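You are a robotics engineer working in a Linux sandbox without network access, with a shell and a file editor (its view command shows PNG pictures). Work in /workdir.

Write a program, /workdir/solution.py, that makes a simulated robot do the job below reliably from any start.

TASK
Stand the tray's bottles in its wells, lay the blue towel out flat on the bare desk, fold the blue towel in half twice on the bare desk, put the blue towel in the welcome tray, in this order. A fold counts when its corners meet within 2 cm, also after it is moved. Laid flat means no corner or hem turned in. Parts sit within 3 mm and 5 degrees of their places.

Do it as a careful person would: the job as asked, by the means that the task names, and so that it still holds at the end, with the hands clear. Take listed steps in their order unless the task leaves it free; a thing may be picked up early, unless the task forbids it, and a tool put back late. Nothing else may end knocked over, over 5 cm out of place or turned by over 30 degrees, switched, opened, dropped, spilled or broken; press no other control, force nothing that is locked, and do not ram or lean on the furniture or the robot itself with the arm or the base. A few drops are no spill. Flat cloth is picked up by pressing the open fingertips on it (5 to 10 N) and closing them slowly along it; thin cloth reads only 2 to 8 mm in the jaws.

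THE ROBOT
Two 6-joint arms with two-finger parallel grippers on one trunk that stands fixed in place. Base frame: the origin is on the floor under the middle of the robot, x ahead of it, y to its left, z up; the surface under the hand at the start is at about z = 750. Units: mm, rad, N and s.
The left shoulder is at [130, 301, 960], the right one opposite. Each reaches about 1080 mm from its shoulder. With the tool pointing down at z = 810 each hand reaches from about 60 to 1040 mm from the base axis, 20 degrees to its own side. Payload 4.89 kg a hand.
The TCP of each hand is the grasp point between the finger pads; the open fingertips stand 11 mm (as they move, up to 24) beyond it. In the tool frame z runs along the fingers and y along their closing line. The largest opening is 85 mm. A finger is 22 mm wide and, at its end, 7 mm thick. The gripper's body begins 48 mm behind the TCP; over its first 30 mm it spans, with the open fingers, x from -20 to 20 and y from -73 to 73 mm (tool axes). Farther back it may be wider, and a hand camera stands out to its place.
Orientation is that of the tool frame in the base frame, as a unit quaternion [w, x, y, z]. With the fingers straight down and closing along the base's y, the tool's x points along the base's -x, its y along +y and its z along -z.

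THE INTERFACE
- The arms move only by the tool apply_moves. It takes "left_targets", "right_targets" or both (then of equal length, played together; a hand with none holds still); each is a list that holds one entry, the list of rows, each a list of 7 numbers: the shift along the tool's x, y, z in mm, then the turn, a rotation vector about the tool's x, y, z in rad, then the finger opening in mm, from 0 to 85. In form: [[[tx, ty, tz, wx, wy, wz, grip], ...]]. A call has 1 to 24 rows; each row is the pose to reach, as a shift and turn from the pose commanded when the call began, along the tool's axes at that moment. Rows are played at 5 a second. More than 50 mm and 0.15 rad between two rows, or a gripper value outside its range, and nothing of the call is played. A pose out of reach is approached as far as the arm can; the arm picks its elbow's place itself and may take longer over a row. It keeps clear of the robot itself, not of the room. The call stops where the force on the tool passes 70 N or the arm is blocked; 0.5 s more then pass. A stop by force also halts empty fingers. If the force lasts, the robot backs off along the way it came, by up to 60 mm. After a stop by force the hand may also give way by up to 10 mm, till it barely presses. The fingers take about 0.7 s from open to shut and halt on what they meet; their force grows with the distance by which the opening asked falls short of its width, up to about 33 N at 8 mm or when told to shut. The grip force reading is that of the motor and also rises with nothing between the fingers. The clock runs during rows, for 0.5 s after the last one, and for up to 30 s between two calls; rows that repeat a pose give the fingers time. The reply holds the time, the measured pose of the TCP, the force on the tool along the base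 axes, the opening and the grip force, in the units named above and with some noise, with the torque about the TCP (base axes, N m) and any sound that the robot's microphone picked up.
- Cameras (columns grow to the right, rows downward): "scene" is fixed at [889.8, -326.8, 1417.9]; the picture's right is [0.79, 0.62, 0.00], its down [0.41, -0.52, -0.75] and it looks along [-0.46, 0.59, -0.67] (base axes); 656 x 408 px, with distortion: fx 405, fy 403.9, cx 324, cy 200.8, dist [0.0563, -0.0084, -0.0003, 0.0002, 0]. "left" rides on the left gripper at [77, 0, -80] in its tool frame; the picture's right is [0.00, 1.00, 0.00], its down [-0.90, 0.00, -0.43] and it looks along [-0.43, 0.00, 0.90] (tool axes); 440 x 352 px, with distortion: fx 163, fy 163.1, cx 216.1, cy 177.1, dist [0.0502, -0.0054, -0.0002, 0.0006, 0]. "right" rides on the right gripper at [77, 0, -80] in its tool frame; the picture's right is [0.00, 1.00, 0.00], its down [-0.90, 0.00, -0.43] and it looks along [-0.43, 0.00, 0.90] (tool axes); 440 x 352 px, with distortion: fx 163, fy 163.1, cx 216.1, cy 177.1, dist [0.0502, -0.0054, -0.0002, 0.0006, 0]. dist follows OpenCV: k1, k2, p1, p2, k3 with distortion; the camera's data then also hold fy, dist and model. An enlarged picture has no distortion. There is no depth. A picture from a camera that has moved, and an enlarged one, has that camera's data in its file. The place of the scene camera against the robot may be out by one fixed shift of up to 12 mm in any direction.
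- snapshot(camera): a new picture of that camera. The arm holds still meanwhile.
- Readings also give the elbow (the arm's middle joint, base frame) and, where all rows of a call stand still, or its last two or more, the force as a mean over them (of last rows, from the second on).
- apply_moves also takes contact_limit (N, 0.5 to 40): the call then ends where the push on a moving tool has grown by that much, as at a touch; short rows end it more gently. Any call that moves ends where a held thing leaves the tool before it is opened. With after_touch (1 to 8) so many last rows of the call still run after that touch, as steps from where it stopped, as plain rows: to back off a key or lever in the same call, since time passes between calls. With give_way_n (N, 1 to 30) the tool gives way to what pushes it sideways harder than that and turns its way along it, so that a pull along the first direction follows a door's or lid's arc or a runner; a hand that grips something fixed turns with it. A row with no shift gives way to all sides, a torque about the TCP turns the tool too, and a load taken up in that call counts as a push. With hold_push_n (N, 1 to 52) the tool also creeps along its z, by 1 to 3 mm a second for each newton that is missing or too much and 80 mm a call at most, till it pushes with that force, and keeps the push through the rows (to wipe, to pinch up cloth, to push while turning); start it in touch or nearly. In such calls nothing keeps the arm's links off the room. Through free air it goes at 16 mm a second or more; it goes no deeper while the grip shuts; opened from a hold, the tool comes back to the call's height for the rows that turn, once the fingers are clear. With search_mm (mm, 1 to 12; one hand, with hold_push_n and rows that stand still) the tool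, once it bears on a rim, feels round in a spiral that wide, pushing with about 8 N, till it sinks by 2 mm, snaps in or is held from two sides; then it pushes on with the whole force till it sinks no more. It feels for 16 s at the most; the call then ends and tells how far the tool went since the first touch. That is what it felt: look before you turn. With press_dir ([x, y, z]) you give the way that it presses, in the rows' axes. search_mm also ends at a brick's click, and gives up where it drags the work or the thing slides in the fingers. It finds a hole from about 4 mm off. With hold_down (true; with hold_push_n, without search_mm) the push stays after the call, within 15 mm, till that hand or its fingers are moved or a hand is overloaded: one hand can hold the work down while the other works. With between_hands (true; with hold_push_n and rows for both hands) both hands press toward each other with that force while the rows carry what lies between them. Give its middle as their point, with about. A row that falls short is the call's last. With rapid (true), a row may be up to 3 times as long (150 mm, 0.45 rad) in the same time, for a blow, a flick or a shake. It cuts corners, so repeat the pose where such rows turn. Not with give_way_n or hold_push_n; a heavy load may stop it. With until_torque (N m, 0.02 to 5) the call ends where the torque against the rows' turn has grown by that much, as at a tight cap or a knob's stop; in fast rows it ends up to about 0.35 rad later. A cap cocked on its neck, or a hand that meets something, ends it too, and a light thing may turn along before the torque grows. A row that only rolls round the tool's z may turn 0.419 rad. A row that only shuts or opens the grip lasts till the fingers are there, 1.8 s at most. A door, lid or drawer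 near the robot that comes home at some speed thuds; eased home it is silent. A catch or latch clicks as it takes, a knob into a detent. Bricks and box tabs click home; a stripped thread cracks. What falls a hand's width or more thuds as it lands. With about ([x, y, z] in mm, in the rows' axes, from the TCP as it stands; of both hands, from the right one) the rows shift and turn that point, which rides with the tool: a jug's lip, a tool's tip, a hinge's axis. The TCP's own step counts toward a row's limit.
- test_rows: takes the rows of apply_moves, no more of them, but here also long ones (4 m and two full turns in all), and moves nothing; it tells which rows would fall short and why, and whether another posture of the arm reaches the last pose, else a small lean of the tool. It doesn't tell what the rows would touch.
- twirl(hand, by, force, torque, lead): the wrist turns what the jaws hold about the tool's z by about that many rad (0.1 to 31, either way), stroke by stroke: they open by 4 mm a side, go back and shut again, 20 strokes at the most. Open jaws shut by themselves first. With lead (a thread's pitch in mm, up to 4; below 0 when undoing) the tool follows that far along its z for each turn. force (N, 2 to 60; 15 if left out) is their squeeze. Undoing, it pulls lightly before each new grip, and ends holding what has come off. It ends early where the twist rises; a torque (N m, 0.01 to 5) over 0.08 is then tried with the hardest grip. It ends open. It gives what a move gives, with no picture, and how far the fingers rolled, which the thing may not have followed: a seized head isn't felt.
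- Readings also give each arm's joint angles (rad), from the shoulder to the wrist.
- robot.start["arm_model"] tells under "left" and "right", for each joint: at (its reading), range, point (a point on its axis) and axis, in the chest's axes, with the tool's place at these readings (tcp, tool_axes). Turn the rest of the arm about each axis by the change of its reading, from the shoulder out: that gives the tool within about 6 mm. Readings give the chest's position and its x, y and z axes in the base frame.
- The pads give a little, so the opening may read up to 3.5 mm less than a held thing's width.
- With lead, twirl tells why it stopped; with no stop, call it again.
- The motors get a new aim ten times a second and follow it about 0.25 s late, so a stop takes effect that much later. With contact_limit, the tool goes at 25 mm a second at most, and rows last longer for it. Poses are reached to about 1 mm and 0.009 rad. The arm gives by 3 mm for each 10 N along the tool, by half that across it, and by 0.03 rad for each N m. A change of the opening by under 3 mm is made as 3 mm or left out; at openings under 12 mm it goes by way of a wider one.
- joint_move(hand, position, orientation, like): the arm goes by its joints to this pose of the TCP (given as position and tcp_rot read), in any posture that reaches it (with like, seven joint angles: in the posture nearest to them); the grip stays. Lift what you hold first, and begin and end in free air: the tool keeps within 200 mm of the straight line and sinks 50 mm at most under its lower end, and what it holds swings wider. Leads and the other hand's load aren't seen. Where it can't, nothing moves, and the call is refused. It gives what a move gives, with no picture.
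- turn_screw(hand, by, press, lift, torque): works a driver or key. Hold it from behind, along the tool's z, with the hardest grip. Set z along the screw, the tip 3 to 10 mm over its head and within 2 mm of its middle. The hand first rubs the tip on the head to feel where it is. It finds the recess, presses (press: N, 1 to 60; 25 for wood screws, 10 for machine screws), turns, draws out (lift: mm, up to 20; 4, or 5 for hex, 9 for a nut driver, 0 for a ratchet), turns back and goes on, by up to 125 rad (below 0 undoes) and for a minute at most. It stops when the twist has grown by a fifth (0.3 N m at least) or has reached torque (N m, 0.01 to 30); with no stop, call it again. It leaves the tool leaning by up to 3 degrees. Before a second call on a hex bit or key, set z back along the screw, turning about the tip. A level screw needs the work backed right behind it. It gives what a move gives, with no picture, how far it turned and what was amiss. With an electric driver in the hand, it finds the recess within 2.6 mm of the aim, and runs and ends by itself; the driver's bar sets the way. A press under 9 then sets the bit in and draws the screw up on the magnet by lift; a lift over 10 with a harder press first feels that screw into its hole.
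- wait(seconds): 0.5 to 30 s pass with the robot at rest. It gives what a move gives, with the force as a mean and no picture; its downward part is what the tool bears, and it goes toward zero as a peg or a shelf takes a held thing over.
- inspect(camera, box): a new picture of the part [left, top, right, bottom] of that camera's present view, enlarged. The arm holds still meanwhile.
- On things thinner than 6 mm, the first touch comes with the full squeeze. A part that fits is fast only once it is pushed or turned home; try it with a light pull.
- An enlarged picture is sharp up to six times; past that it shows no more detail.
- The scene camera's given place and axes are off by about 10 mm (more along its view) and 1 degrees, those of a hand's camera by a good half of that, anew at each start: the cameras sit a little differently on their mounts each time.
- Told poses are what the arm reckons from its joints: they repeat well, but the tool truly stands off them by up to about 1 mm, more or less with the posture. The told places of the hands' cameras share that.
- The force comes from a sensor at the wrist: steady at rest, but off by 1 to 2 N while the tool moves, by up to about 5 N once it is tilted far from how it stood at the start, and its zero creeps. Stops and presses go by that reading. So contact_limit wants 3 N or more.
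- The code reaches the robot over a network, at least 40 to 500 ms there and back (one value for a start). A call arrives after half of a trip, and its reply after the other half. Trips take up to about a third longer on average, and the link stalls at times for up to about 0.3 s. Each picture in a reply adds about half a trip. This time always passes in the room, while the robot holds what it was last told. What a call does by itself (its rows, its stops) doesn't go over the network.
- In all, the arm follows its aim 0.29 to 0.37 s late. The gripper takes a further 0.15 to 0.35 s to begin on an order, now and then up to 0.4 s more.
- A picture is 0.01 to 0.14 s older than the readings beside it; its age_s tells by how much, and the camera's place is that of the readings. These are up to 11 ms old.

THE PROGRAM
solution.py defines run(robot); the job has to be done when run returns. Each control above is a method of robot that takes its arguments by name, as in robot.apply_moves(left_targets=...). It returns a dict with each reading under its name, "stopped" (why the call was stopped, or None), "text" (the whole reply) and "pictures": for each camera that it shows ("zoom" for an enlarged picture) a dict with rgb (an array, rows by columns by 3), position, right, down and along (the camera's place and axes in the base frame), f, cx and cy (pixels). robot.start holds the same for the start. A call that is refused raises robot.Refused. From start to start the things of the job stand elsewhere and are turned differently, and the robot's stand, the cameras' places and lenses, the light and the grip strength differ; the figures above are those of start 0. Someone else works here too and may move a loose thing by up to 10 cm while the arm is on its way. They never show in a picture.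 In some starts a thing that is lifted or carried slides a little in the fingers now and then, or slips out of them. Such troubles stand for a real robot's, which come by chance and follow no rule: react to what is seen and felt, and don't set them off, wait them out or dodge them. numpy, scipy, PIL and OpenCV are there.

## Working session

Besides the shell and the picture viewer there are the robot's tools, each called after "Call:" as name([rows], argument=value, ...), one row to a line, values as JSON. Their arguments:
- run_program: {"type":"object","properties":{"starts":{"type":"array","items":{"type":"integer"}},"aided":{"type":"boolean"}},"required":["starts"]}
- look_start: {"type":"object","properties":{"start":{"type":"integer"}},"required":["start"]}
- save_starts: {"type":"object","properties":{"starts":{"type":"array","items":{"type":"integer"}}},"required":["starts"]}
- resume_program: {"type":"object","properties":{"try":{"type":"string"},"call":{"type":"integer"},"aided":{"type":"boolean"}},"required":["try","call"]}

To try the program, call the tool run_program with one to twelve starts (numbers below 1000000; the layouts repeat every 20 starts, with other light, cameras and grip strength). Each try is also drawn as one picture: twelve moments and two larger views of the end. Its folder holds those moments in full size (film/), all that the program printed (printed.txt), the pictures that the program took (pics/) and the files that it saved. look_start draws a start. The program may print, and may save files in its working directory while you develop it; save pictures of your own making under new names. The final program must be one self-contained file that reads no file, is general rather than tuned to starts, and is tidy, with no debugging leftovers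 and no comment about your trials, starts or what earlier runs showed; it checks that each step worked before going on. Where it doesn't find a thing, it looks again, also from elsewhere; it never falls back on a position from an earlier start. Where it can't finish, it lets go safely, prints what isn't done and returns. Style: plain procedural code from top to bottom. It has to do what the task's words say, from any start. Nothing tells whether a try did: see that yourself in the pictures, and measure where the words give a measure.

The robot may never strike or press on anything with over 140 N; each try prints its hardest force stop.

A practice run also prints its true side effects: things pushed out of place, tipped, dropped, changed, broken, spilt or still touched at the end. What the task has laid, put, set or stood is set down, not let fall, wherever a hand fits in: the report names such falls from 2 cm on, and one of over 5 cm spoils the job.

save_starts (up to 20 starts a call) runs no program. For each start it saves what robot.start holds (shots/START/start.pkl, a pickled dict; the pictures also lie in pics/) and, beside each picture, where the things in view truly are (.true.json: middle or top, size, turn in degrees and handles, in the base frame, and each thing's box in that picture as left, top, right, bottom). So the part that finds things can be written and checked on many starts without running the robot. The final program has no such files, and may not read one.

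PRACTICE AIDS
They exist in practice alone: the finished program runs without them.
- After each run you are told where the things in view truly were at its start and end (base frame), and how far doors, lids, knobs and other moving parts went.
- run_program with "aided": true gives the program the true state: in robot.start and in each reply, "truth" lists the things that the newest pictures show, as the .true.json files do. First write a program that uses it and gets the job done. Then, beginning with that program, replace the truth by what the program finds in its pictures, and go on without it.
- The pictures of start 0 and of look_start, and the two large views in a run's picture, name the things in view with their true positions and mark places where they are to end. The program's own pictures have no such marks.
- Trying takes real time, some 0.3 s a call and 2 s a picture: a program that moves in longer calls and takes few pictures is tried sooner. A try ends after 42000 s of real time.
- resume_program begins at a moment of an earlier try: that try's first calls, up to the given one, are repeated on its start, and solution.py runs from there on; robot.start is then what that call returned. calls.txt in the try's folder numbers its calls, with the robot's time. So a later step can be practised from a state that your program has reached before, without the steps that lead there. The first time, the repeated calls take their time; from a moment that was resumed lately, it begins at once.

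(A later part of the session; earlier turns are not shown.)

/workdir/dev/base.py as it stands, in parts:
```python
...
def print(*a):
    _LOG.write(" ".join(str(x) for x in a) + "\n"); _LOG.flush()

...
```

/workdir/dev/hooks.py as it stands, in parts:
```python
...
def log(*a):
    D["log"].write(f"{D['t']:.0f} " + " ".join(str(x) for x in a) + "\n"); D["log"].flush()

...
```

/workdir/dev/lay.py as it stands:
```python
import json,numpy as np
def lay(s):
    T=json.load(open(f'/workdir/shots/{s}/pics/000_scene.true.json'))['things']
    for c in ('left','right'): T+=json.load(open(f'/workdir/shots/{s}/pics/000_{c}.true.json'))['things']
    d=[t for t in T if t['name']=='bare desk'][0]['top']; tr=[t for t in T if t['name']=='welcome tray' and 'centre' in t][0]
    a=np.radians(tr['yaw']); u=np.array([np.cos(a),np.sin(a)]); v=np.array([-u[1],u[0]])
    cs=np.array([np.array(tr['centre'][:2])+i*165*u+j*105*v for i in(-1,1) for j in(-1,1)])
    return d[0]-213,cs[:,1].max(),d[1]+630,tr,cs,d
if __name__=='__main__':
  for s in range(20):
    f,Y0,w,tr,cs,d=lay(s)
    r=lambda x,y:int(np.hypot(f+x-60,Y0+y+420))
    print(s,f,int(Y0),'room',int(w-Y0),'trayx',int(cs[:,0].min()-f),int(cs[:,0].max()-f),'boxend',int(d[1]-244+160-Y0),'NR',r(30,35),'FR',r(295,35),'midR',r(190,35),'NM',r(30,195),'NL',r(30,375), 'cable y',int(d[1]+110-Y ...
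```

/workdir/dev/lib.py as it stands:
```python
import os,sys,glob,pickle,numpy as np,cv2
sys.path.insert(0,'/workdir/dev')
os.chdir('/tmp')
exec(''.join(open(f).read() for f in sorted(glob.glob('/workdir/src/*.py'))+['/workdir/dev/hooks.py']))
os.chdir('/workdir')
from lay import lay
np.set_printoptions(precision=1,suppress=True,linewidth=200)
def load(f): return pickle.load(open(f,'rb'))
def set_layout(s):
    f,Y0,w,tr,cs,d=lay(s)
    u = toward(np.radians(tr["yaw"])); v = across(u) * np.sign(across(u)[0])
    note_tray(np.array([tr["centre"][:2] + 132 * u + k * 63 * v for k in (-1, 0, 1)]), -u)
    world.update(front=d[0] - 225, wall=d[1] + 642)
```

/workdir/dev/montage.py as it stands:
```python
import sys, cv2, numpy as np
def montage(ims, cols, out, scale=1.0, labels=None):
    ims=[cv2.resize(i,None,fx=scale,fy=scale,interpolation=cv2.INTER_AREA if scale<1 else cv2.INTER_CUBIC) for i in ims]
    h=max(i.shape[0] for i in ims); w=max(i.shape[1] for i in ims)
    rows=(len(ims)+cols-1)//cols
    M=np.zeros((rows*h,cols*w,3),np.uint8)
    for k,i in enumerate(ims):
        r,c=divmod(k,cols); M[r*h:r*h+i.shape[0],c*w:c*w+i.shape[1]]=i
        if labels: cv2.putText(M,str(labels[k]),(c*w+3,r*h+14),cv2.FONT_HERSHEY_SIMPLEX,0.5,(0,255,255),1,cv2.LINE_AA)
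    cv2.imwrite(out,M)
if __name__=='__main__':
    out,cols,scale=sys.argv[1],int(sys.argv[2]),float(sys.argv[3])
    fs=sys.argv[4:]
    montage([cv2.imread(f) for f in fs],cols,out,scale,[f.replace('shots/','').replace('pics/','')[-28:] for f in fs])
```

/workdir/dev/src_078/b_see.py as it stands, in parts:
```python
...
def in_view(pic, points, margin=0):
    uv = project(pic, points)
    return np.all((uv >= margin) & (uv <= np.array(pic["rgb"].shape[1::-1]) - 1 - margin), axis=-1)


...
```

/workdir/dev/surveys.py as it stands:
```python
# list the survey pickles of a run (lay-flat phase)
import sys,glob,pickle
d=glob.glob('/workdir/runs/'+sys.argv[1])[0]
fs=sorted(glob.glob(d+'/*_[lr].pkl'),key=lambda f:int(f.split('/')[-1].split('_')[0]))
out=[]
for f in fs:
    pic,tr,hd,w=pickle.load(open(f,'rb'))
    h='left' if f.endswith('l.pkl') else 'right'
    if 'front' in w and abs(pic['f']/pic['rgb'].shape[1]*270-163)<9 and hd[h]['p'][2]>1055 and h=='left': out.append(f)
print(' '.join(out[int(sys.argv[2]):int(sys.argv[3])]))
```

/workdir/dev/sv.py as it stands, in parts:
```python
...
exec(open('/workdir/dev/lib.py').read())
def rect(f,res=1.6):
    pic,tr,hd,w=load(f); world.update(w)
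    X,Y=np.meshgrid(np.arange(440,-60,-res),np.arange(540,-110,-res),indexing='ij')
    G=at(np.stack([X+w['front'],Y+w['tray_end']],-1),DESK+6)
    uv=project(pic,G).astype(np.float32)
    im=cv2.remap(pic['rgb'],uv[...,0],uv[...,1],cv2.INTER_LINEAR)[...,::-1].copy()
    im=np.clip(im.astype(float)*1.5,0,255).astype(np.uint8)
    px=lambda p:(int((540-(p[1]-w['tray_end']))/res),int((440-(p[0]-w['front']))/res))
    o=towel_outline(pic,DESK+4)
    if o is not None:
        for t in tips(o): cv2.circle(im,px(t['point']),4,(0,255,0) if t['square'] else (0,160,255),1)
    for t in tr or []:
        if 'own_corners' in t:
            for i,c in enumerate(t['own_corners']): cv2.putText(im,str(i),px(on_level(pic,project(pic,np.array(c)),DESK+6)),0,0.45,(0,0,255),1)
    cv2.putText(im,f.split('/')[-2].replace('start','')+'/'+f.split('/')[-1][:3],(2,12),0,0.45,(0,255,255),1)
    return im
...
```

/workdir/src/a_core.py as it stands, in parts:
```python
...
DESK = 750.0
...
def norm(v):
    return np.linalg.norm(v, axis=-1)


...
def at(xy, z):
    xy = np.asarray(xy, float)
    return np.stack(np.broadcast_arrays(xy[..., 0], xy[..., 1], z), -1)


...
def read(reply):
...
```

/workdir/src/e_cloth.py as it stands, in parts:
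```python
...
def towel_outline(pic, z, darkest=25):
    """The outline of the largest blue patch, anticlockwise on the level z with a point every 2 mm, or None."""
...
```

```bash
cd /workdir && for d in runs/069* runs/071* runs/076*; do echo "## $d"; grep -E "survey|spread|drag|draw out|trouble|=== first" $d/log.txt | sed '/=== first/q' | sed 's/ survey [0-9]* open//; s/ stalls/ s/' | head -14 | cut -c1-110; done
```

```text
## runs/069_start101
207 0.3 top 823 [[186,128,753],[255,21,753],[174,-34,791],[71,165,753]]
207 spread False 113 [[173,-34],[84,180]] s 0
269 0.98 top 764 [[19,405,753],[57,11,753],[339,40,764],[310,422,753]]
269 === first_fold 126
## runs/069_start102
## runs/069_start103
160 0.3 top 819 [[182,241,753],[248,134,753],[175,72,761],[72,272,753]]
160 spread False 109 [[175,96],[71,292]] s 0
225 0.99 top 763 [[34,412,753],[95,18,753],[381,69,753],[325,449,753]]
225 === first_fold 106
## runs/069_start109
196 0.31 top 822 [[173,241,753],[246,140,754],[199,75,753],[60,272,754]]
196 spread False 93 [[191,100],[74,286]] s 0
265 0.59 top 796 [[39,248,753],[228,5,756],[273,9,779],[301,384,762]]
265 spread False 718 [[67,253],[255,35]] s 0
332 0.59 top 782 [[282,496,761],[39,191,753],[277,19,754],[83,325,753]]
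332 drag [[83,325],[140,55]]
362 0.32 top 796 [[61,254,757],[51,69,755],[280,25,753],[121,19,756]]
362 drag [[254,191],[134,311]]
387 0.31 top 802 [[-50,324,739],[43,133,756],[246,250,753],[129,144,757]]
389 0.31 top 802 [[-50,324,739],[43,133,756],[246,250,753],[129,144,757]]
389 drag [[130,144],[140,55]]
414 0.31 top 795 [[-28,201,754],[59,31,756],[254,212,753],[149,22,753]]
417 0.31 top 795 [[-28,201,754],[59,31,756],[254,212,753],[149,22,753]]
417 spread False 107 [[76,51],[148,239]] s 2
## runs/069_start113
262 trouble the jaws missed the bottle
286 trouble the jaws missed the bottle
309 trouble the jaws missed the bottle
333 trouble the jaws missed the bottle
356 trouble the jaws missed the bottle
400 0.3 top 826 [[224,255,753],[287,142,754],[224,92,755],[119,300,753]]
400 spread False 27 [[218,119],[133,316]] s 0
468 0.93 top 778 [[25,398,753],[85,7,753],[337,43,758],[310,425,753]]
468 spread True 957 [[51,388],[106,27]] s 0
520 0.98 top 761 [[23,415,753],[23,30,753],[315,24,758],[315,421,753]]
520 === first_fold 279
## runs/069_start115
200 0.31 top 824 [[219,194,753],[282,85,754],[219,23,757],[116,241,753]]
200 spread False 46 [[215,49],[128,258]] s 0
264 0.56 top 795 [[48,240,753],[211,59,757],[255,38,770],[277,418,765]]
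264 drag [[48,241],[140,55]]
291 0.45 top 792 [[107,30,765],[202,68,756],[244,41,772],[118,305,753]]
291 spread False 74 [[193,276],[126,42]] s 0
350 0.7 top 781 [[342,44,755],[-27,124,716],[30,232,753],[215,295,767]]
350 drag [[-11,116],[140,55]]
379 0.56 top 784 [[337,43,754],[108,40,753],[45,167,753],[207,282,778]]
379 drag [[336,42],[110,339]]
411 0.37 top 797 [[99,368,763],[138,94,768],[45,167,753],[209,284,767]]
411 spread False 176 [[106,75],[114,353]] s 0
471 0.82 top 785 [[303,396,773],[318,59,753],[77,4,785],[30,363,753]]
471 spread True 734 [[281,14],[287,388]] s 0
## runs/069_start118
156 0.28 top 821 [[199,216,753],[267,104,753],[202,53,754],[87,252,753]]
156 spread False 59 [[199,79],[104,267]] s 0
224 0.98 top 760 [[37,407,753],[82,12,753],[366,42,759],[328,427,753]]
224 === first_fold 106
## runs/069_start119
146 0.28 top 821 [[197,254,753],[265,142,753],[200,91,754],[85,290,753]]
146 spread False 60 [[198,117],[102,303]] s 0
214 0.47 top 803 [[61,203,753],[230,42,766],[278,10,774],[292,382,765]]
214 drag [[61,201],[140,55]]
232 trouble stopped in row 1 (left hand): the held thing left the tool; the commanded pose is now the measured
240 0.47 top 802 [[56,202,753],[227,39,760],[277,14,777],[281,382,761]]
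240 spread False -7 [[259,46],[274,363]] s 0
300 0.54 top 791 [[43,281,757],[335,45,790],[364,49,753],[314,388,753]]
300 spread False 365 [[69,281],[224,56]] s 0
361 0.84 top 786 [[266,391,770],[386,25,753],[179,-3,786],[47,347,758]]
361 drag [[181,-21],[140,55]]
388 0.85 top 785 [[265,391,771],[382,21,753],[92,29,756],[44,340,758]]
388 spread False 223 [[66,326],[112,42]] s 0
454 1.0 top 764 [[26,426,753],[24,28,754],[318,27,764],[322,421,757]]
## runs/071_start121
148 0.3 top 823 [[187,128,753],[255,20,753],[174,-34,790],[72,165,753]]
148 drag [[174,-57],[140,55]]
176 0.29 top 823 [[189,129,753],[259,21,753],[143,-2,780],[71,165,753]]
176 drag [[142,-16],[140,55]]
204 0.3 top 820 [[189,129,753],[265,23,753],[106,1,759],[71,165,753]]
204 drag [[63,200],[116,294]]
234 0.46 top 809 [[188,171,753],[265,31,754],[80,6,757],[115,337,753]]
234 spread False 211 [[92,26],[121,325]] s 0
294 0.99 top 759 [[29,408,753],[58,12,753],[346,34,753],[323,421,753]]
294 === first_fold 140
## runs/071_start122
150 0.3 top 823 [[172,247,753],[248,142,753],[174,74,756],[61,283,753]]
150 spread False 102 [[169,102],[76,295]] s 0
216 0.91 top 796 [[30,396,753],[90,4,753],[318,38,796],[319,416,753]]
216 spread True 953 [[56,384],[113,22]] s 0
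275 1.0 top 759 [[25,428,753],[20,39,753],[317,33,754],[315,430,753]]
275 === first_fold 127
## runs/071_start124
151 0.28 top 821 [[197,254,753],[265,142,753],[200,91,754],[85,290,753]]
151 spread False 60 [[197,117],[102,304]] s 0
222 0.95 top 773 [[28,399,753],[79,5,753],[357,43,771],[319,416,753]]
222 spread True 959 [[53,385],[102,22]] s 0
278 0.98 top 761 [[25,421,753],[23,34,753],[317,27,753],[316,424,753]]
278 === first_fold 126
## runs/071_start125
162 0.29 top 821 [[175,255,753],[242,143,753],[175,89,755],[64,294,753]]
162 spread False 99 [[170,115],[79,308]] s 0
226 0.92 top 780 [[39,407,753],[75,12,753],[252,58,759],[329,415,753]]
226 spread True 959 [[62,395],[95,29]] s 0
289 0.99 top 759 [[29,422,753],[21,34,754],[317,24,753],[317,421,753]]
289 === first_fold 129
## runs/071_start127
70 trouble stopped in row 5 (right hand): the held thing left the tool; the commanded pose is now the measured
158 0.3 top 822 [[221,250,753],[289,139,753],[222,89,755],[106,284,753]]
158 spread False 39 [[221,118],[115,304]] s 0
219 0.46 top 804 [[66,216,753],[241,69,755],[271,8,776],[283,338,793]]
219 drag [[292,8],[140,55]]
244 0.46 top 799 [[65,218,753],[227,46,756],[104,18,760],[311,336,771]]
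244 spread False 41 [[93,215],[196,58]] s 0
318 0.46 top 789 [[306,464,768],[139,135,753],[195,40,766],[136,266,763]]
318 drag [[134,266],[140,55]]
347 0.37 top 793 [[11,247,770],[128,74,753],[215,1,775],[113,2,759]]
347 drag [[148,196],[123,294]]
366 0.43 top 793 [[27,340,755],[114,76,753],[214,48,764],[42,147,757]]
366 spread False 45 [[132,97],[135,291]] s 1
419 0.55 top 805 [[181,371,766],[270,34,766],[40,81,753],[102,293,759]]
## runs/071_start128
246 0.3 top 827 [[185,252,753],[253,141,753],[192,82,771],[76,296,753]]
246 spread False 90 [[184,103],[92,309]] s 0
309 0.86 top 780 [[35,393,753],[106,3,753],[267,52,759],[324,427,753]]
309 spread True 949 [[62,384],[127,21]] s 0
364 0.98 top 760 [[22,420,753],[21,34,753],[316,28,753],[315,425,753]]
364 === first_fold 163
## runs/076_start120
140 0.29 top 827 [[215,242,753],[276,125,753],[197,88,753],[108,288,753]]
140 spread False 35 [[197,116],[122,299]] s 0
203 0.88 top 781 [[28,394,753],[90,5,756],[283,22,778],[320,410,753]]
203 spread True 954 [[53,381],[112,21]] s 0
260 0.98 top 760 [[30,422,753],[21,36,754],[315,27,753],[316,424,753]]
260 === first_fold 127
## runs/076_start126
135 0.29 top 824 [[235,235,753],[306,125,753],[242,70,758],[126,272,754]]
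135 drag [[239,69],[140,55]]
158 0.36 top 813 [[237,213,753],[167,-3,756],[147,24,754],[128,276,754]]
158 spread False 109 [[146,287],[157,29]] s 0
225 0.7 top 795 [[39,277,753],[276,17,754],[406,82,755],[296,426,753]]
225 drag [[320,0],[140,55]]
250 0.75 top 792 [[45,267,753],[121,25,758],[376,43,754],[294,426,753]]
250 spread False 138 [[71,264],[138,43]] s 0
289 trouble the towel slipped out of the jaws l[90,278,1090]o=1.1 r[85,34,1089]o=6.5
305 0.41 top 794 [[44,85,755],[267,15,756],[262,42,753],[54,327,782]]
305 spread False 524 [[34,313],[64,104]] s 0
362 0.72 top 770 [[316,20,760],[-13,55,684],[-33,213,734],[354,221,757]]
362 drag [[315,20],[110,363]]
403 0.54 top 781 [[67,440,753],[-45,87,708],[-27,206,753],[285,359,753]]
## runs/076_start129
159 0.31 top 822 [[175,243,753],[248,142,754],[201,77,753],[62,274,754]]
159 spread False 95 [[191,102],[74,292]] s 0
219 0.59 top 791 [[36,251,753],[219,11,753],[281,7,771],[303,377,753]]
219 spread False 363 [[65,254],[227,36]] s 0
285 1.0 top 758 [[337,411,753],[321,18,757],[26,30,753],[42,424,757]]
285 === first_fold 130
## runs/076_start130
172 0.3 top 822 [[195,179,753],[271,75,753],[197,6,756],[85,214,753]]
172 spread False 74 [[191,31],[101,229]] s 0
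238 0.97 top 767 [[31,416,753],[59,21,753],[352,50,753],[321,422,753]]
238 spread True 967 [[57,405],[81,38]] s 0
294 0.97 top 767 [[20,416,753],[25,30,757],[319,29,753],[315,411,753]]
294 spread True 975 [[45,405],[45,45]] s 1
349 0.96 top 767 [[23,412,753],[23,23,753],[318,23,753],[317,405,753]]
349 spread True 933 [[49,397],[47,39]] s 2
407 0.98 top 772 [[335,415,753],[331,24,754],[35,27,753],[49,409,772]]
407 === first_fold 170
## runs/076_start131
131 trouble stopped in row 5 (right hand): the held thing left the tool; the commanded pose is now the measure
150 trouble stopped in row 5 (right hand): the held thing left the tool; the commanded pose is now the measure
196 trouble stopped in row 5 (right hand): the held thing left the tool; the commanded pose is now the measure
239 0.31 top 820 [[177,254,753],[243,147,754],[171,86,762],[62,288,753]]
239 spread False 120 [[169,113],[66,311]] s 0
308 0.99 top 759 [[34,413,753],[87,18,753],[377,68,753],[324,447,753]]
308 === first_fold 161
## runs/076_start132
209 0.29 top 823 [[154,247,753],[231,143,753],[163,79,756],[43,280,753]]
209 spread False 120 [[156,107],[58,293]] s 0
278 0.98 top 759 [[31,421,753],[64,25,753],[348,50,753],[321,434,753]]
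278 === first_fold 142
## runs/076_start134
150 0.28 top 815 [[203,242,753],[273,131,753],[201,87,756],[95,278,753]]
150 spread False 41 [[201,114],[111,291]] s 0
217 0.56 top 789 [[71,341,753],[274,79,753],[196,163,759],[276,457,777]]
217 spread False 719 [[99,345],[299,102]] s 0
277 0.9 top 782 [[343,354,753],[355,53,756],[67,-4,753],[49,380,754]]
277 spread True 948 [[72,368],[89,11]] s 0
328 1.0 top 758 [[316,422,753],[316,26,757],[21,33,753],[20,420,755]]
328 === first_fold 151
## runs/076_start135
166 trouble stopped in row 10 (right hand): the held thing left the tool; the commanded pose is now the measur
246 0.31 top 824 [[219,192,753],[282,83,754],[219,21,757],[116,239,753]]
246 spread False 41 [[216,44],[131,251]] s 0
313 0.59 top 796 [[49,239,753],[208,52,753],[260,39,778],[279,419,763]]
313 spread False 480 [[75,244],[252,64]] s 0
376 0.6 top 772 [[284,495,760],[50,181,753],[278,11,763],[78,332,753]]
376 drag [[48,181],[281,309]]
402 0.46 top 799 [[264,491,753],[271,334,799],[225,70,754],[78,332,753]]
402 spread False -100 [[261,74],[278,341]] s 1
455 0.82 top 774 [[-23,307,709],[270,327,762],[264,34,759],[-20,11,740]]
455 drag [[-4,307],[293,375]]
484 0.47 top 789 [[297,453,753],[304,341,758],[242,59,760],[80,271,753]]
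484 spread False 6 [[267,65],[297,427]] s 0
544 0.47 top 797 [[310,430,765],[64,135,753],[280,52,797],[62,270,753]]
## runs/076_start136
174 0.28 top 821 [[214,249,753],[282,138,754],[218,86,753],[104,288,753]]
174 spread False 30 [[198,122],[124,300]] s 0
268 0.83 top 777 [[60,292,772],[61,0,753],[353,7,753],[343,301,777]]
268 spread False 896 [[83,326],[88,17]] s 0
327 0.87 top 775 [[344,335,753],[342,31,753],[46,24,753],[48,320,753]]
327 spread False 910 [[70,353],[73,40]] s 0
383 0.94 top 782 [[31,413,754],[47,19,756],[269,41,765],[319,424,753]]
383 spread True 965 [[57,399],[72,36]] s 0
438 0.99 top 760 [[20,420,753],[22,32,754],[316,28,753],[315,426,753]]
438 === first_fold 173
## runs/076_start137
152 0.29 top 822 [[185,135,753],[256,25,753],[182,-33,755],[76,174,753]]
152 spread False 80 [[183,-7],[91,183]] s 0
217 0.82 top 776 [[25,367,753],[128,-16,753],[270,30,759],[313,412,753]]
217 spread True 940 [[52,357],[147,6]] s 0
272 1.0 top 758 [[23,422,753],[20,34,754],[316,25,754],[314,423,753]]
272 === first_fold 131
## runs/076_start138
155 0.28 top 821 [[196,218,753],[264,106,753],[199,55,754],[84,254,753]]
155 spread False 61 [[197,79],[102,265]] s 0
227 0.86 top 790 [[21,397,753],[82,4,753],[265,38,761],[286,397,790]]
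227 spread True 961 [[46,382],[105,20]] s 0
285 0.96 top 784 [[22,425,753],[22,36,754],[316,33,753],[311,396,783]]
285 spread True 975 [[46,407],[46,47]] s 0
342 0.95 top 785 [[23,423,753],[22,35,754],[315,29,753],[311,392,783]]
342 spread True 974 [[46,405],[46,46]] s 1
399 0.96 top 783 [[24,422,753],[22,32,754],[315,26,753],[312,389,782]]
399 spread True 976 [[47,405],[46,43]] s 2
461 0.88 top 774 [[270,423,766],[277,33,772],[41,26,753],[40,392,758]]
461 spread False 836 [[83,378],[66,37]] s 3
524 0.89 top 782 [[65,451,753],[40,55,757],[312,38,782],[250,391,766]]
524 spread True 914 [[86,433],[64,66]] s 4
## runs/076_start139
148 0.28 top 821 [[197,253,753],[265,141,753],[200,90,754],[85,289,753]]
148 spread False 57 [[179,126],[102,301]] s 0
220 0.9 top 790 [[21,373,753],[52,3,783],[335,22,768],[313,368,753]]
220 drag [[48,-14],[140,55]]
245 0.82 top 782 [[18,369,753],[139,23,775],[315,-6,759],[313,368,753]]
245 drag [[147,-14],[140,55]]
268 0.78 top 808 [[18,367,753],[125,54,790],[252,-7,754],[313,368,753]]
268 spread False 255 [[37,347],[143,40]] s 0
329 0.68 top 783 [[298,488,768],[215,119,760],[213,4,756],[57,360,753]]
329 spread True 894 [[84,354],[230,26]] s 1
389 1.0 top 760 [[315,434,755],[320,35,753],[31,32,754],[20,418,756]]
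389 === first_fold 173
```

```bash
cd /workdir && cat dev/hem.py | head -30; cat dev/mp.py; python3 dev/mp.py view/a.png 2 1 $(python3 dev/surveys.py 091_start157 1 5) && python3 -c "
from PIL import Image; print(Image.open('/workdir/view/a.png').size)"
```

```text
import sys,pickle,glob,numpy as np,cv2
sys.path.insert(0,'/workdir/dev')
import os; os.chdir('/tmp')
from base import *
os.chdir('/workdir')
import builtins; print=builtins.print
from scipy.ndimage import map_coordinates, gaussian_filter1d

def blueness(rgb):
    f = cv2.GaussianBlur(rgb.astype(np.float32), (0, 0), 0.7)
    return (f[..., 2] - f[..., 0]) / (f[..., 2] + f[..., 0] + 10)

def outline2(pic, z=754):
    m = blue(pic["rgb"]).astype(np.uint8)
    big = cv2.resize(blueness(pic["rgb"]), None, fx=3, fy=3, interpolation=cv2.INTER_LINEAR)
    near = cv2.resize(cv2.dilate(m, np.ones((5, 5))), None, fx=3, fy=3, interpolation=cv2.INTER_NEAREST)
    cs, _ = cv2.findContours(((big > 0.03) & (near > 0)).astype(np.uint8), cv2.RETR_EXTERNAL, cv2.CHAIN_APPROX_NONE)
    P = on_plane(pic, (max(cs, key=cv2.contourArea)[:, 0] - 1) / 3, z)[:, :2]
    if cv2.contourArea(P.astype(np.float32), True) < 0:
        P = P[::-1]
    P = gaussian_filter1d(P, 2, axis=0, mode="wrap")
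    s = np.r_[0, np.cumsum(np.linalg.norm(np.diff(P, axis=0), axis=1))]
    t = np.arange(0, s[-1], 2.0)
    return np.c_[np.interp(t, s, P[:, 0]), np.interp(t, s, P[:, 1])]

def line(Q):
    c = Q.mean(0)
    d = np.linalg.svd(Q - c, full_matrices=False)[2][0]
    d *= np.sign(d @ (Q[-1] - Q[0]))
    return c, d, np.abs((Q - c) @ [-d[1], d[0]]).max()
import sys,pickle,cv2,glob
sys.path.insert(0,'/workdir/dev')
from montage import montage
out,cols,scale=sys.argv[1],int(sys.argv[2]),float(sys.argv[3])
ims=[];lab=[]
for f in sys.argv[4:]:
    if f.endswith('.pkl'):
        pic=pickle.load(open(f,'rb'))[0]; im=pic['rgb'][...,::-1].copy()
        if pic['down'][2]>0.3: im=im[::-1,::-1].copy()
    else: im=cv2.imread(f)
    ims.append(im); lab.append(f.split('start')[-1].replace('pics/','')[:-4])
montage(ims,cols,out,scale,lab)
(880, 702)
```

View /workdir/view/a.png

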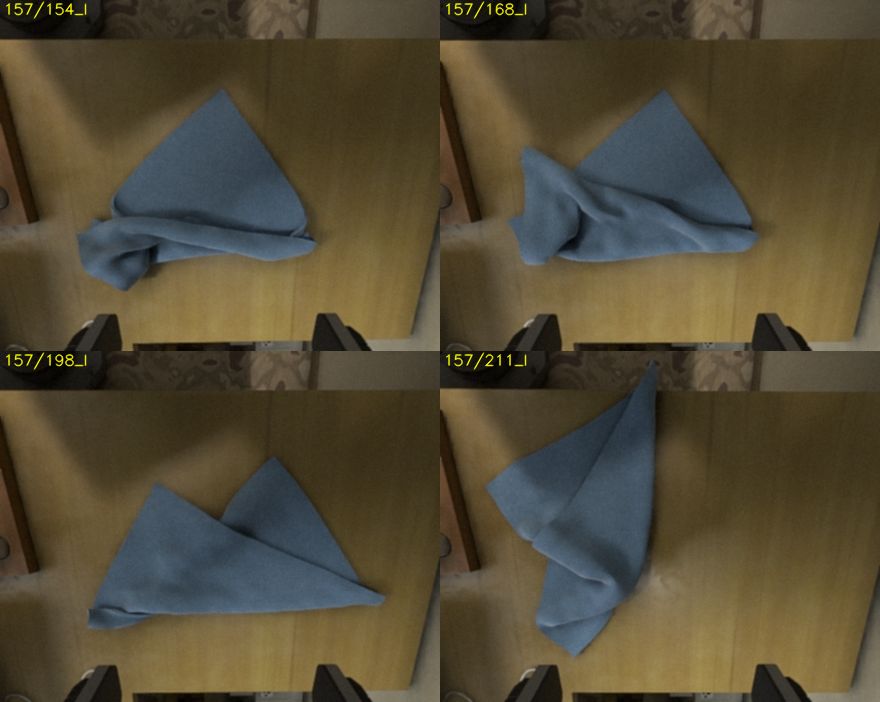

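```bash
cd /workdir && cat > dev/trans.py <<'EOF'
import glob,re,json,numpy as np,collections
rows=[]
for d in sorted(glob.glob('runs/0[5-9]*')+glob.glob('runs/1*')):
    if 'start138' in d or 'start158' in d: continue
    try: L=open(d+'/log.txt').read().split('\n')
    except: continue
    last=None;act=None;drags=0
    for l in L:
        if '=== first' in l: last=None
        m=re.search(r'survey (\d+) open ([\d.]+) top \d+ (\[\[.*\]\])',l)
        if m:
            cur=(float(m[2]),np.array(json.loads(m[3]),float))
            if last and act: rows.append((d,l.split()[0],last,act,cur,drags)); drags=0
            last=cur;act=None
        m=re.search(r'spread (\w+) (-?\d+) (\[\[.*\]\])',l)
        if m: act=(m[1],int(m[2]),np.array(json.loads(m[3]),float))
        if ' drag ' in l: drags+=1
        if 'trouble' in l: act=None; drags=0
S=collections.defaultdict(list)
for d,t,(o,c),(whole,worth,P),(o2,c2),drags in rows:
    D=np.linalg.norm(P[:,None]-c[None,:,:2],axis=-1); i=D.argmin(1); ok=D.min(1)<50
    if ok.all():
        s=set(i); k='long' if s in({0,1},{2,3}) else 'diag' if s in ({0,2},{1,3}) else 'short'
    else: k='one' if ok.any() else 'none'
    first = o<0.32 and c[:,2].max()<800 and drags==0 and k=='long' and worth<130
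    S[(k,'first' if first else 'open' if o>0.8 else 'half', whole, 'dragged' if drags else '')].append((o,o2,worth))
for k,v in sorted(S.items()):
    print(k,len(v),' '.join(f"{int(a*100)}>{int(b*100)}({w})" if k[1]=='half' else f"{int(b*100)}" for a,b,w in v))
EOF
python3 dev/trans.py
```

```text
('diag', 'half', 'False', '') 9 59>59(718) 47>54(-7) 48>47(847) 59>60(480) 37>55(184) 41>63(244) 46>56(176) 56>55(456) 62>81(749)
('diag', 'half', 'False', 'dragged') 10 48>55(111) 50>49(318) 49>67(179) 33>75(151) 73>60(176) 47>47(6) 53>51(26) 38>43(50) 48>53(76) 30>51(105)
('long', 'first', 'False', '') 34 90 96 50 98 99 59 93 56 98 47 91 95 92 46 86 88 59 97 99 98 56 59 83 82 90 98 87 87 87 89 51 45 60 62
('long', 'half', 'False', '') 9 63>100(161) 38>99(194) 54>99(848) 46>82(280) 66>100(391) 59>100(363) 56>90(719) 43>93(749) 43>45(-3)
('long', 'half', 'False', 'dragged') 14 26>57(60) 43>47(137) 37>82(176) 46>99(211) 46>46(41) 36>70(109) 41>84(150) 57>87(-10) 78>68(255) 37>96(121) 56>96(164) 38>43(-7) 48>91(297) 55>100(203)
('long', 'half', 'True', '') 3 66>99(921) 68>100(894) 78>98(932)
('long', 'open', 'False', '') 10 88 86 89 88 88 86 87 94 84 80
('long', 'open', 'False', 'dragged') 1 100
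('long', 'open', 'True', '') 32 97 98 98 84 100 98 99 98 98 98 97 96 98 100 99 99 100 98 98 89 96 94 83 100 99 98 95 85 82 78 98 98
('none', 'half', 'False', '') 8 27>19(90) 19>18(-161) 18>19(-170) 19>19(-169) 19>19(-171) 19>18(-168) 18>19(-180) 40>54(453)
('one', 'half', 'False', '') 8 61>63(209) 78>66(875) 54>84(365) 47>66(472) 80>88(574) 48>37(207) 80>59(196) 44>41(467)
('one', 'half', 'False', 'dragged') 13 31>23(107) 45>70(74) 43>55(45) 40>81(170) 44>46(88) 43>44(2) 40>80(115) 53>56(193) 37>77(22) 47>49(58) 45>39(10) 39>55(143) 39>31(126)
('one', 'open', 'True', '') 2 95 78
('short', 'half', 'False', '') 3 41>72(524) 75>81(407) 69>81(400)
('short', 'half', 'False', 'dragged') 6 49>61(158) 46>82(-100) 45>75(96) 37>85(200) 35>69(52) 46>84(137)
```

```bash
cd /workdir && cat > dev/mkds.py <<'EOF'
exec(open('/workdir/dev/lib.py').read())
out=[]
for d in sorted(glob.glob('/workdir/runs/0[2-9]*')+glob.glob('/workdir/runs/1*')):
    for f in sorted(glob.glob(d+'/*_l.pkl'),key=lambda f:int(f.split('/')[-1].split('_')[0])):
        try: pic,tr,hd,w=load(f)
        except Exception: continue
        if not ('front' in w and 'wall' in w and 'tray_end' in w and abs(pic['f']/pic['rgb'].shape[1]*270-163)<9 and hd['left']['p'][2]>1055): continue
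        t=[t for t in tr or [] if 'own_corners' in t]
        if not t: continue
        c=np.array(t[0]['own_corners']); dd=norm(c[:,None]-c)
        if np.sort(dd,1)[:,1].max()<50: continue
        o=towel_outline(pic,DESK+4)
        if o is None or not in_view(pic,at(o,754),3).all(): continue
        out.append(dict(f=f,o=o,c=c,open=t[0]['lies_open'],w={k:w[k] for k in ('front','wall','tray','tray_end')}))
pickle.dump(out,open('/workdir/dev/ds.pkl','wb')); print(len(out))
print(np.histogram([s['open'] for s in out],[0,.33,.4,.5,.6,.7,.8,.9,.97,1.1])[0])
EOF
time python3 dev/mkds.py
```

```text
567
[ 94  20  71  51  23  25  75  87 121]
real	0m8.992s
user	0m3.733s
sys	0m1.719s
```

```bash
cd /workdir && cat > dev/ev.py <<'EOF'
exec(open('/workdir/dev/lib.py').read())
DS=load('/workdir/dev/ds.pkl')
def kind(P,c):
    Dm=norm(np.array(P)[:,None]-c[None,:,:2]); i=Dm.argmin(1); ok=Dm.min(1)<35
    if ok.all():
        s=set(i); return 'long' if s in({0,1},{2,3}) else 'diag' if s in ({0,2},{1,3}) else 'short'
    return 'one' if ok.any() else 'none'
if __name__=='__main__':
    S=[s for s in DS if 0.33<s['open']<0.8 and 'start138' not in s['f'] and 'start158' not in s['f'] and int(s['f'].split('/')[-2][:3])>=52]
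    print(len(S))
    open('/tmp/half.txt','w').write(' '.join(s['f'] for s in S))
EOF
python3 dev/ev.py; sed -i 's/def rect(f,res=1.6)/def rect(f,res=float(os.environ.get("RES",1.6)))/' dev/sv.py; RES=3 python3 dev/sv.py view/a.png 8 $(tr ' ' '\n' < /tmp/half.txt | head -64) && echo ok
```

```text
125
ok
```

View /workdir/view/a.png

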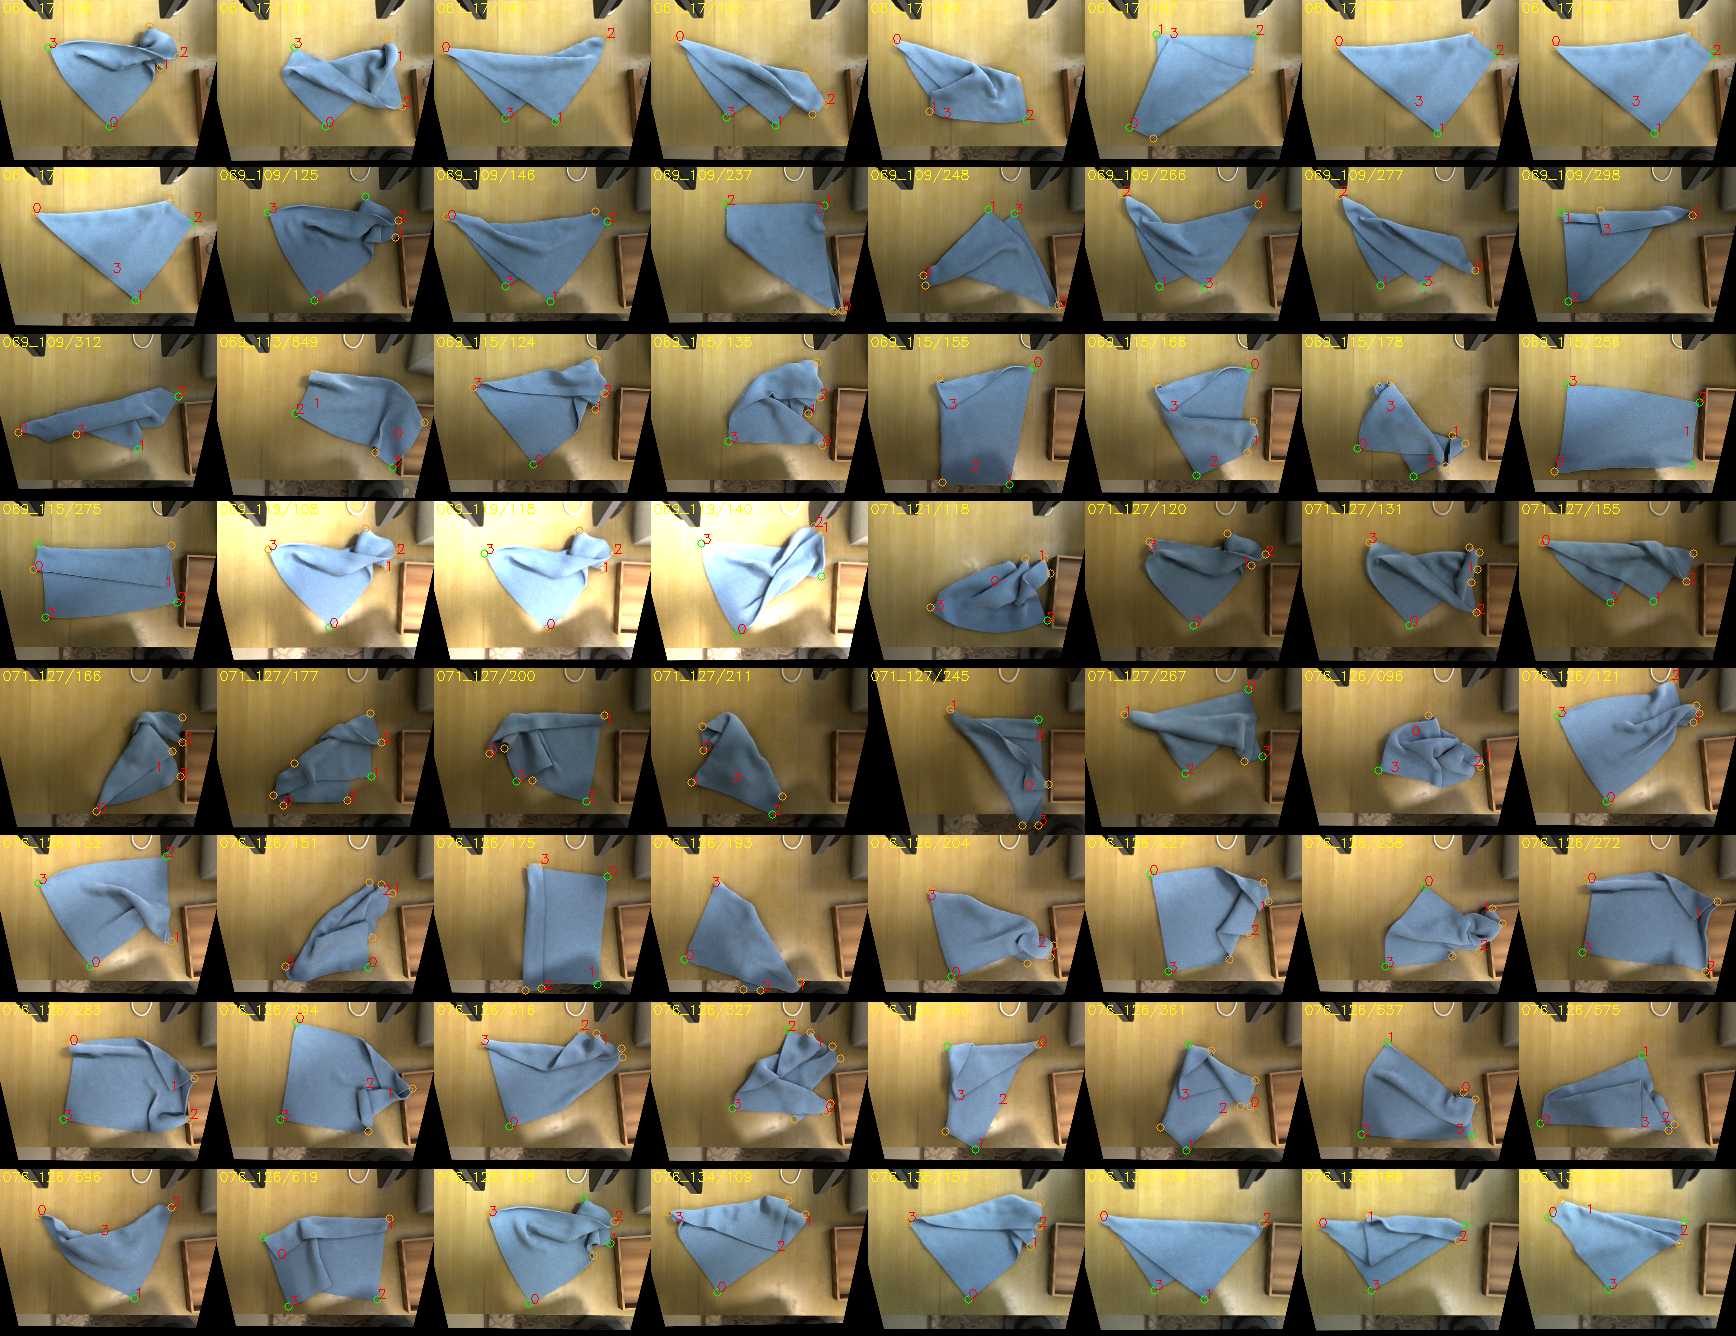

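```bash
cd /workdir && for d in runs/091*; do echo "## $d"; sed -n '/spread/,$p' $d/log.txt | grep -E "spread|squeeze|taut|survey" | awk '/spread/{n++} n<=2' | sed 's/^[0-9]* //; s/squeeze //; s/open [0-9.]* top.*\]\]//; s/ stalls.*//; s/l\[.*o=[0-9.]* \[/[/' | tr '\n' '|' | sed 's/|spread/\n spread/g; s/left/L/g; s/right/R/g; s/\.0 / /g'; echo; done; for d in runs/069* runs/071* runs/076*; do sed -n '/spread/,$p' $d/log.txt | grep -E "spread|taut|survey" | head -3 | sed 's/^[0-9]* //; s/open [0-9.]* top.*\]\]//; s/ stalls.*//; s/[lr]\[[^]]*\]//g' | tr '\n' '|'; echo $d; done
```

```text
## runs/091_start141
spread False 112 [[173,-32],[84,181]]|L 9 9.4 9.3|L 6 5.8 10.7|L 3 5 12.0|R 9 7.2 2.4|R 6 4.3 0.9|R 3 2.5 22.5|R 0 2.2 32.8|taut 230 [(3, 11.4), (0, 32.0)] |survey 114 |survey 114 |L 9 7.9 2.4|L 6 4.7 15.3|R 9 7.6 1.0|R 6 6.1 4.3|R 3 4.7 12.9|survey 58  PAIRS 14|survey 29  SPREAD 34|survey 29  SPREAD 24|survey 29  SPREAD 25|survey 30  SPREAD 40|survey 30  SPREAD 25|survey 30  SPREAD 21|survey 30  SPREAD 21|
## runs/091_start143
spread False 108 [[173,94],[72,289]]|L 9 6.3 16.9|R 9 9.2 0.5|R 6 5.7 0.1|R 3 5.2 0.5|R 0 2.3 32.7|taut 223 [(9, 14.7), (0, 33.0)] |survey 102 
 spread True 953 [[58,390],[118,27]]|L 9 9.7 3.6|L 6 6.1 8.4|L 3 5.7 11.9|L 0 4.4 32.8|R 9 9.7 2.0|R 6 5.2 6.1|R 3 4.8 8.5|R 0 4 32.5|taut 367 [(0, 32.9), (0, 32.2)] |survey 115 |survey 115 |L 9 8 3.1|L 6 6.1 2.6|L 3 4.8 9.7|L 0 4 32.8|R 9 8.4 1.4|R 6 4.8 13.1|survey 58  PAIRS 10|survey 29  SPREAD 33|survey 29  SPREAD 23|survey 29  SPREAD 22|survey 31  SPREAD 38|survey 31  SPREAD 24|survey 30  SPREAD 19|survey 30  SPREAD 22|
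## runs/091_start146
spread False 121 [[139,290],[121,47]]|L 9 12 10.4|L 6 5.5 12.1|R 9 7.9 3.6|R 6 5.2 14.1|taut 251 [(6, 11.9), (6, 12.6)] |survey 113 
 spread True 962 [[36,365],[101,7]]|L 9 8.8 1.5|L 6 5.5 9.4|L 3 5.5 10.2|L 0 4.3 28.8|R 9 9.2 2.1|R 6 6 5.4|R 3 5.2 8.3|R 0 4.3 29.0|taut 369 [(0, 29.1), (0, 29.5)] |survey 115 |
## runs/091_start147
spread False 43 [[217,117],[115,305]]|L 9 11.2 10.3|L 6 9.9 14.0|R 9 13.2 15.7|taut 218 [(6, 11.7), (9, 15.2)] |R 6 6.9 0.7|R 3 3.3 25.4|survey 101 
 spread True 953 [[56,376],[101,18]]|L 9 9.6 0.6|L 6 6.3 1.6|L 3 5.3 7.8|L 0 4.3 25.8|R 9 9.2 1.9|R 6 5.3 7.8|R 3 5.3 7.7|R 0 4 25.9|taut 369 [(0, 26.1), (0, 25.8)] |survey 114 |survey 114 |L 9 8.2 2.1|L 6 5 11.1|L 3 5.3 8.5|L 0 4.3 25.6|R 9 9.6 1.2|R 6 5.3 5.6|R 3 5.3 6.8|R 0 4 25.7|survey 58  PAIRS 16|survey 29  SPREAD 30|survey 29  SPREAD 21|survey 29  SPREAD 19|survey 30  SPREAD 31|survey 30  SPREAD 21|survey 30  SPREAD 24|
## runs/091_start150
spread False 73 [[193,32],[99,228]]|L 9 8.9 6.4|L 6 7.7 8.3|L 3 6.5 13.4|R 9 7.9 2.9|R 6 6 2.5|R 3 4.8 8.1|R 0 4.1 28.2|taut 221 [(3, 9.8), (0, 27.7)] |survey 104 
 spread True 956 [[52,385],[120,22]]|L 9 8.9 2.6|L 6 6.5 3.5|L 3 5.3 9.8|L 0 4.3 27.6|R 9 7.9 1.6|R 6 5.5 3.3|R 3 4.8 8.8|R 0 4.1 27.8|taut 369 [(0, 28.0), (0, 28.0)] |survey 115 |survey 115 |L 9 8.9 1.5|L 6 6 2.4|L 3 5.3 7.9|L 0 4.1 27.7|R 9 9.1 2.1|R 6 5.5 9.4|R 3 5.5 9.1|R 0 4.3 28.3|survey 59  PAIRS 9|survey 29  SPREAD 31|survey 29  SPREAD 21|survey 29  SPREAD 20|survey 31  SPREAD 36|survey 30  SPREAD 21|survey 30  SPREAD 21|
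## runs/091_start153

## runs/091_start155
spread False 45 [[199,57],[126,254]]|L 9 11.2 11.8|L 6 6.8 6.1|L 3 5.2 12.0|R 9 5.2 4.5|R 6 6.5 0.6|R 3 4.3 8.0|R 0 3.2 43.9|taut 209 [(3, 9.8), (0, 43.8)] |survey 105 
 spread True 769 [[279,52],[272,400]]|L 9 5.9 5.9|L 6 5.9 5.8|L 3 5.2 9.5|L 0 4 43.9|R 9 10.4 6.2|R 6 7.9 12.7|taut 349 [(0, 43.7), (6, 9.8)] |R 3 5.9 12.8|survey 110 |
## runs/091_start156
spread False 34 [[215,110],[122,298]]|L 9 9.7 4.2|L 6 8 15.5|R 9 10.4 4.2|R 6 8.4 16.8|taut 213 [(6, 12.7), (6, 13.6)] |survey 61 |L 9 6.8 3.8|L 6 6.8 3.8|L 3 4.4 8.4|L 0 3.6 35.0|survey 43 
 spread False 52 [[202,263],[130,43]]|L 9 9.1 10.1|L 6 8.4 14.6|R 9 8.4 2.5|R 6 4.8 13.1|taut 231 [(6, 11.8), (6, 12.8)] |survey 81 |
## runs/091_start157
spread False 80 [[182,-7],[92,183]]|L 9 9.2 7.8|L 6 7.7 10.5|L 3 6.8 16.9|R 9 8.8 6.3|R 6 7.3 7.9|R 3 5.3 10.9|R 0 4.4 28.0|taut 210 [(3, 14.0), (0, 27.9)] |survey 54 |L 9 7.3 1.3|L 6 5.3 0.1|L 3 12.3 0.1|L 0 3.3 7.0|survey 55 
 spread False 76 [[84,229],[153,49]]|L 9 6.8 5.0|L 6 6.8 4.2|L 3 4.8 9.7|L 0 4 27.8|R 9 9.2 7.7|R 6 8.4 10.9|R 3 7.3 18.2|taut 198 [(0, 27.8), (3, 13.0)] |survey 61 |L 9 6.8 4.5|L 6 6.8 4.9|L 3 5.5 12.2|survey 51 |
## runs/091_start158
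spread False 53 [[202,82],[104,264]]|L 9 8.3 10.5|L 6 8.3 11.1|L 3 8.3 10.9|L 0 8.3 10.6|R 9 8 1.1|R 6 5.6 13.7|taut 206 [(0, 5.3), (6, 12.2)] |survey 100 
 spread True 951 [[46,368],[123,13]]|L 9 8.3 3.2|L 6 5.1 10.0|L 3 5.1 10.0|L 0 4 25.1|R 9 8.3 2.7|R 6 5.1 10.5|R 3 5.1 10.8|R 0 4.5 24.7|taut 364 [(0, 24.7), (0, 24.6)] |survey 111 |
## runs/091_start177
spread False 85 [[180,-8],[90,186]]|L 9 10.4 14.2|R 9 9.2 4.8|R 6 6 7.8|R 3 5.2 9.9|R 0 4 31.0|L 6 8.4 10.6|taut 215 [(6, 9.6), (0, 30.7)] |survey 73 |L 9 8.8 5.2|L 6 6 13.7|survey 64 
 spread False 203 [[66,281],[97,18]]|L 9 8 6.1|L 6 6 3.0|L 3 4.8 8.6|L 0 4 31.6|R 9 8 4.2|R 6 4.8 14.5|taut 272 [(0, 30.6), (6, 14.1)] |survey 117 |survey 117 |L 9 8.8 1.9|L 6 5.2 10.8|L 3 5.2 10.8|L 0 4.4 30.7|R 9 8 0.6|R 6 5.6 1.7|R 3 4.8 8.7|R 0 4 30.9|survey 60  PAIRS 14|survey 30  SPREAD 28|survey 29  SPREAD 23|survey 30  SPREAD 24|survey 32  SPREAD 42|survey 30  SPREAD 22|survey 30  SPREAD 23|survey 30  SPREAD 22|
## runs/091_start178
spread False 60 [[199,79],[101,265]]|L 9 11.2 5.4|L 6 9.2 9.8|L 3 6.8 13.0|R 9 11.7 10.8|R 6 10.8 15.9|R 3 7.3 13.0|taut 210 [(3, 7.4), (3, 13.2)] |survey 74 
 spread False 749 [[70,273],[264,14]]|L 9 9.2 1.5|L 6 6.8 1.3|L 3 5.3 7.6|L 0 4 31.6|R 9 12.8 11.5|R 6 11.2 18.2|taut 324 [(0, 31.9), (6, 16.4)] |survey 96 |
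spread False 113 [[173,-34],[84,180]]|taut 233 o=4.3 o=2.4 |survey 114 |runs/069_start101
runs/069_start102
spread False 109 [[175,96],[71,292]]|taut 224 o=6.1 o=2.6 |survey 117 |runs/069_start103
spread False 93 [[191,100],[74,286]]|taut 219 o=4.0 o=5.9 |survey 69 |runs/069_start109
spread False 27 [[218,119],[133,316]]|taut 220 o=5.7 o=5.7 |survey 108 |runs/069_start113
spread False 46 [[215,49],[128,258]]|taut 226 o=5.9 o=7.3 |survey 68 |runs/069_start115
spread False 59 [[199,79],[104,267]]|taut 208 o=6.8 o=4.1 |survey 115 |runs/069_start118
spread False 60 [[198,117],[102,303]]|taut 214 o=6.0 o=8.0 |survey 57 |runs/069_start119
spread False 211 [[92,26],[121,325]]|taut 301 o=3.9 o=4.8 |survey 115 |runs/071_start121
spread False 102 [[169,102],[76,295]]|taut 218 o=3.9 o=2.7 |survey 106 |runs/071_start122
spread False 60 [[197,117],[102,304]]|taut 213 o=6.0 o=5.6 |survey 111 |runs/071_start124
spread False 99 [[170,115],[79,308]]|taut 218 o=7.7 o=6.0 |survey 108 |runs/071_start125
spread False 39 [[221,118],[115,304]]|taut 213 o=6.5 o=8.4 |survey 55 |runs/071_start127
spread False 90 [[184,103],[92,309]]|taut 225 o=6.1 o=4.2 |survey 101 |runs/071_start128
spread False 35 [[197,116],[122,299]]|taut 197 o=4.0 o=2.4 |survey 103 |runs/076_start120
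spread False 109 [[146,287],[157,29]]|taut 259 o=4.0 o=7.6 |survey 81 |runs/076_start126
spread False 95 [[191,102],[74,292]]|taut 225 o=4.4 o=4.4 |survey 70 |runs/076_start129
spread False 74 [[191,31],[101,229]]|taut 225 o=5.2 o=3.2 |survey 114 |runs/076_start130
spread False 120 [[169,113],[66,311]]|taut 225 o=4.3 o=4.0 |survey 116 |runs/076_start131
spread False 120 [[156,107],[58,293]]|taut 215 o=4.3 o=3.2 |survey 113 |runs/076_start132
spread False 41 [[201,114],[111,291]]|taut 201 o=6.8 o=4.4 |survey 67 |runs/076_start134
spread False 41 [[216,44],[131,251]]|taut 224 o=5.1 o=4.8 |survey 71 |runs/076_start135
spread False 30 [[198,122],[124,300]]|taut 195 o=7.2 o=6.7 |survey 96 |runs/076_start136
spread False 80 [[183,-7],[91,183]]|taut 208 o=5.2 o=3.2 |survey 96 |runs/076_start137
spread False 61 [[197,79],[102,265]]|taut 209 o=5.4 o=6.1 |survey 101 |runs/076_start138
spread False 57 [[179,126],[102,301]]|taut 189 o=5.8 o=7.6 |survey 104 |runs/076_start139
```

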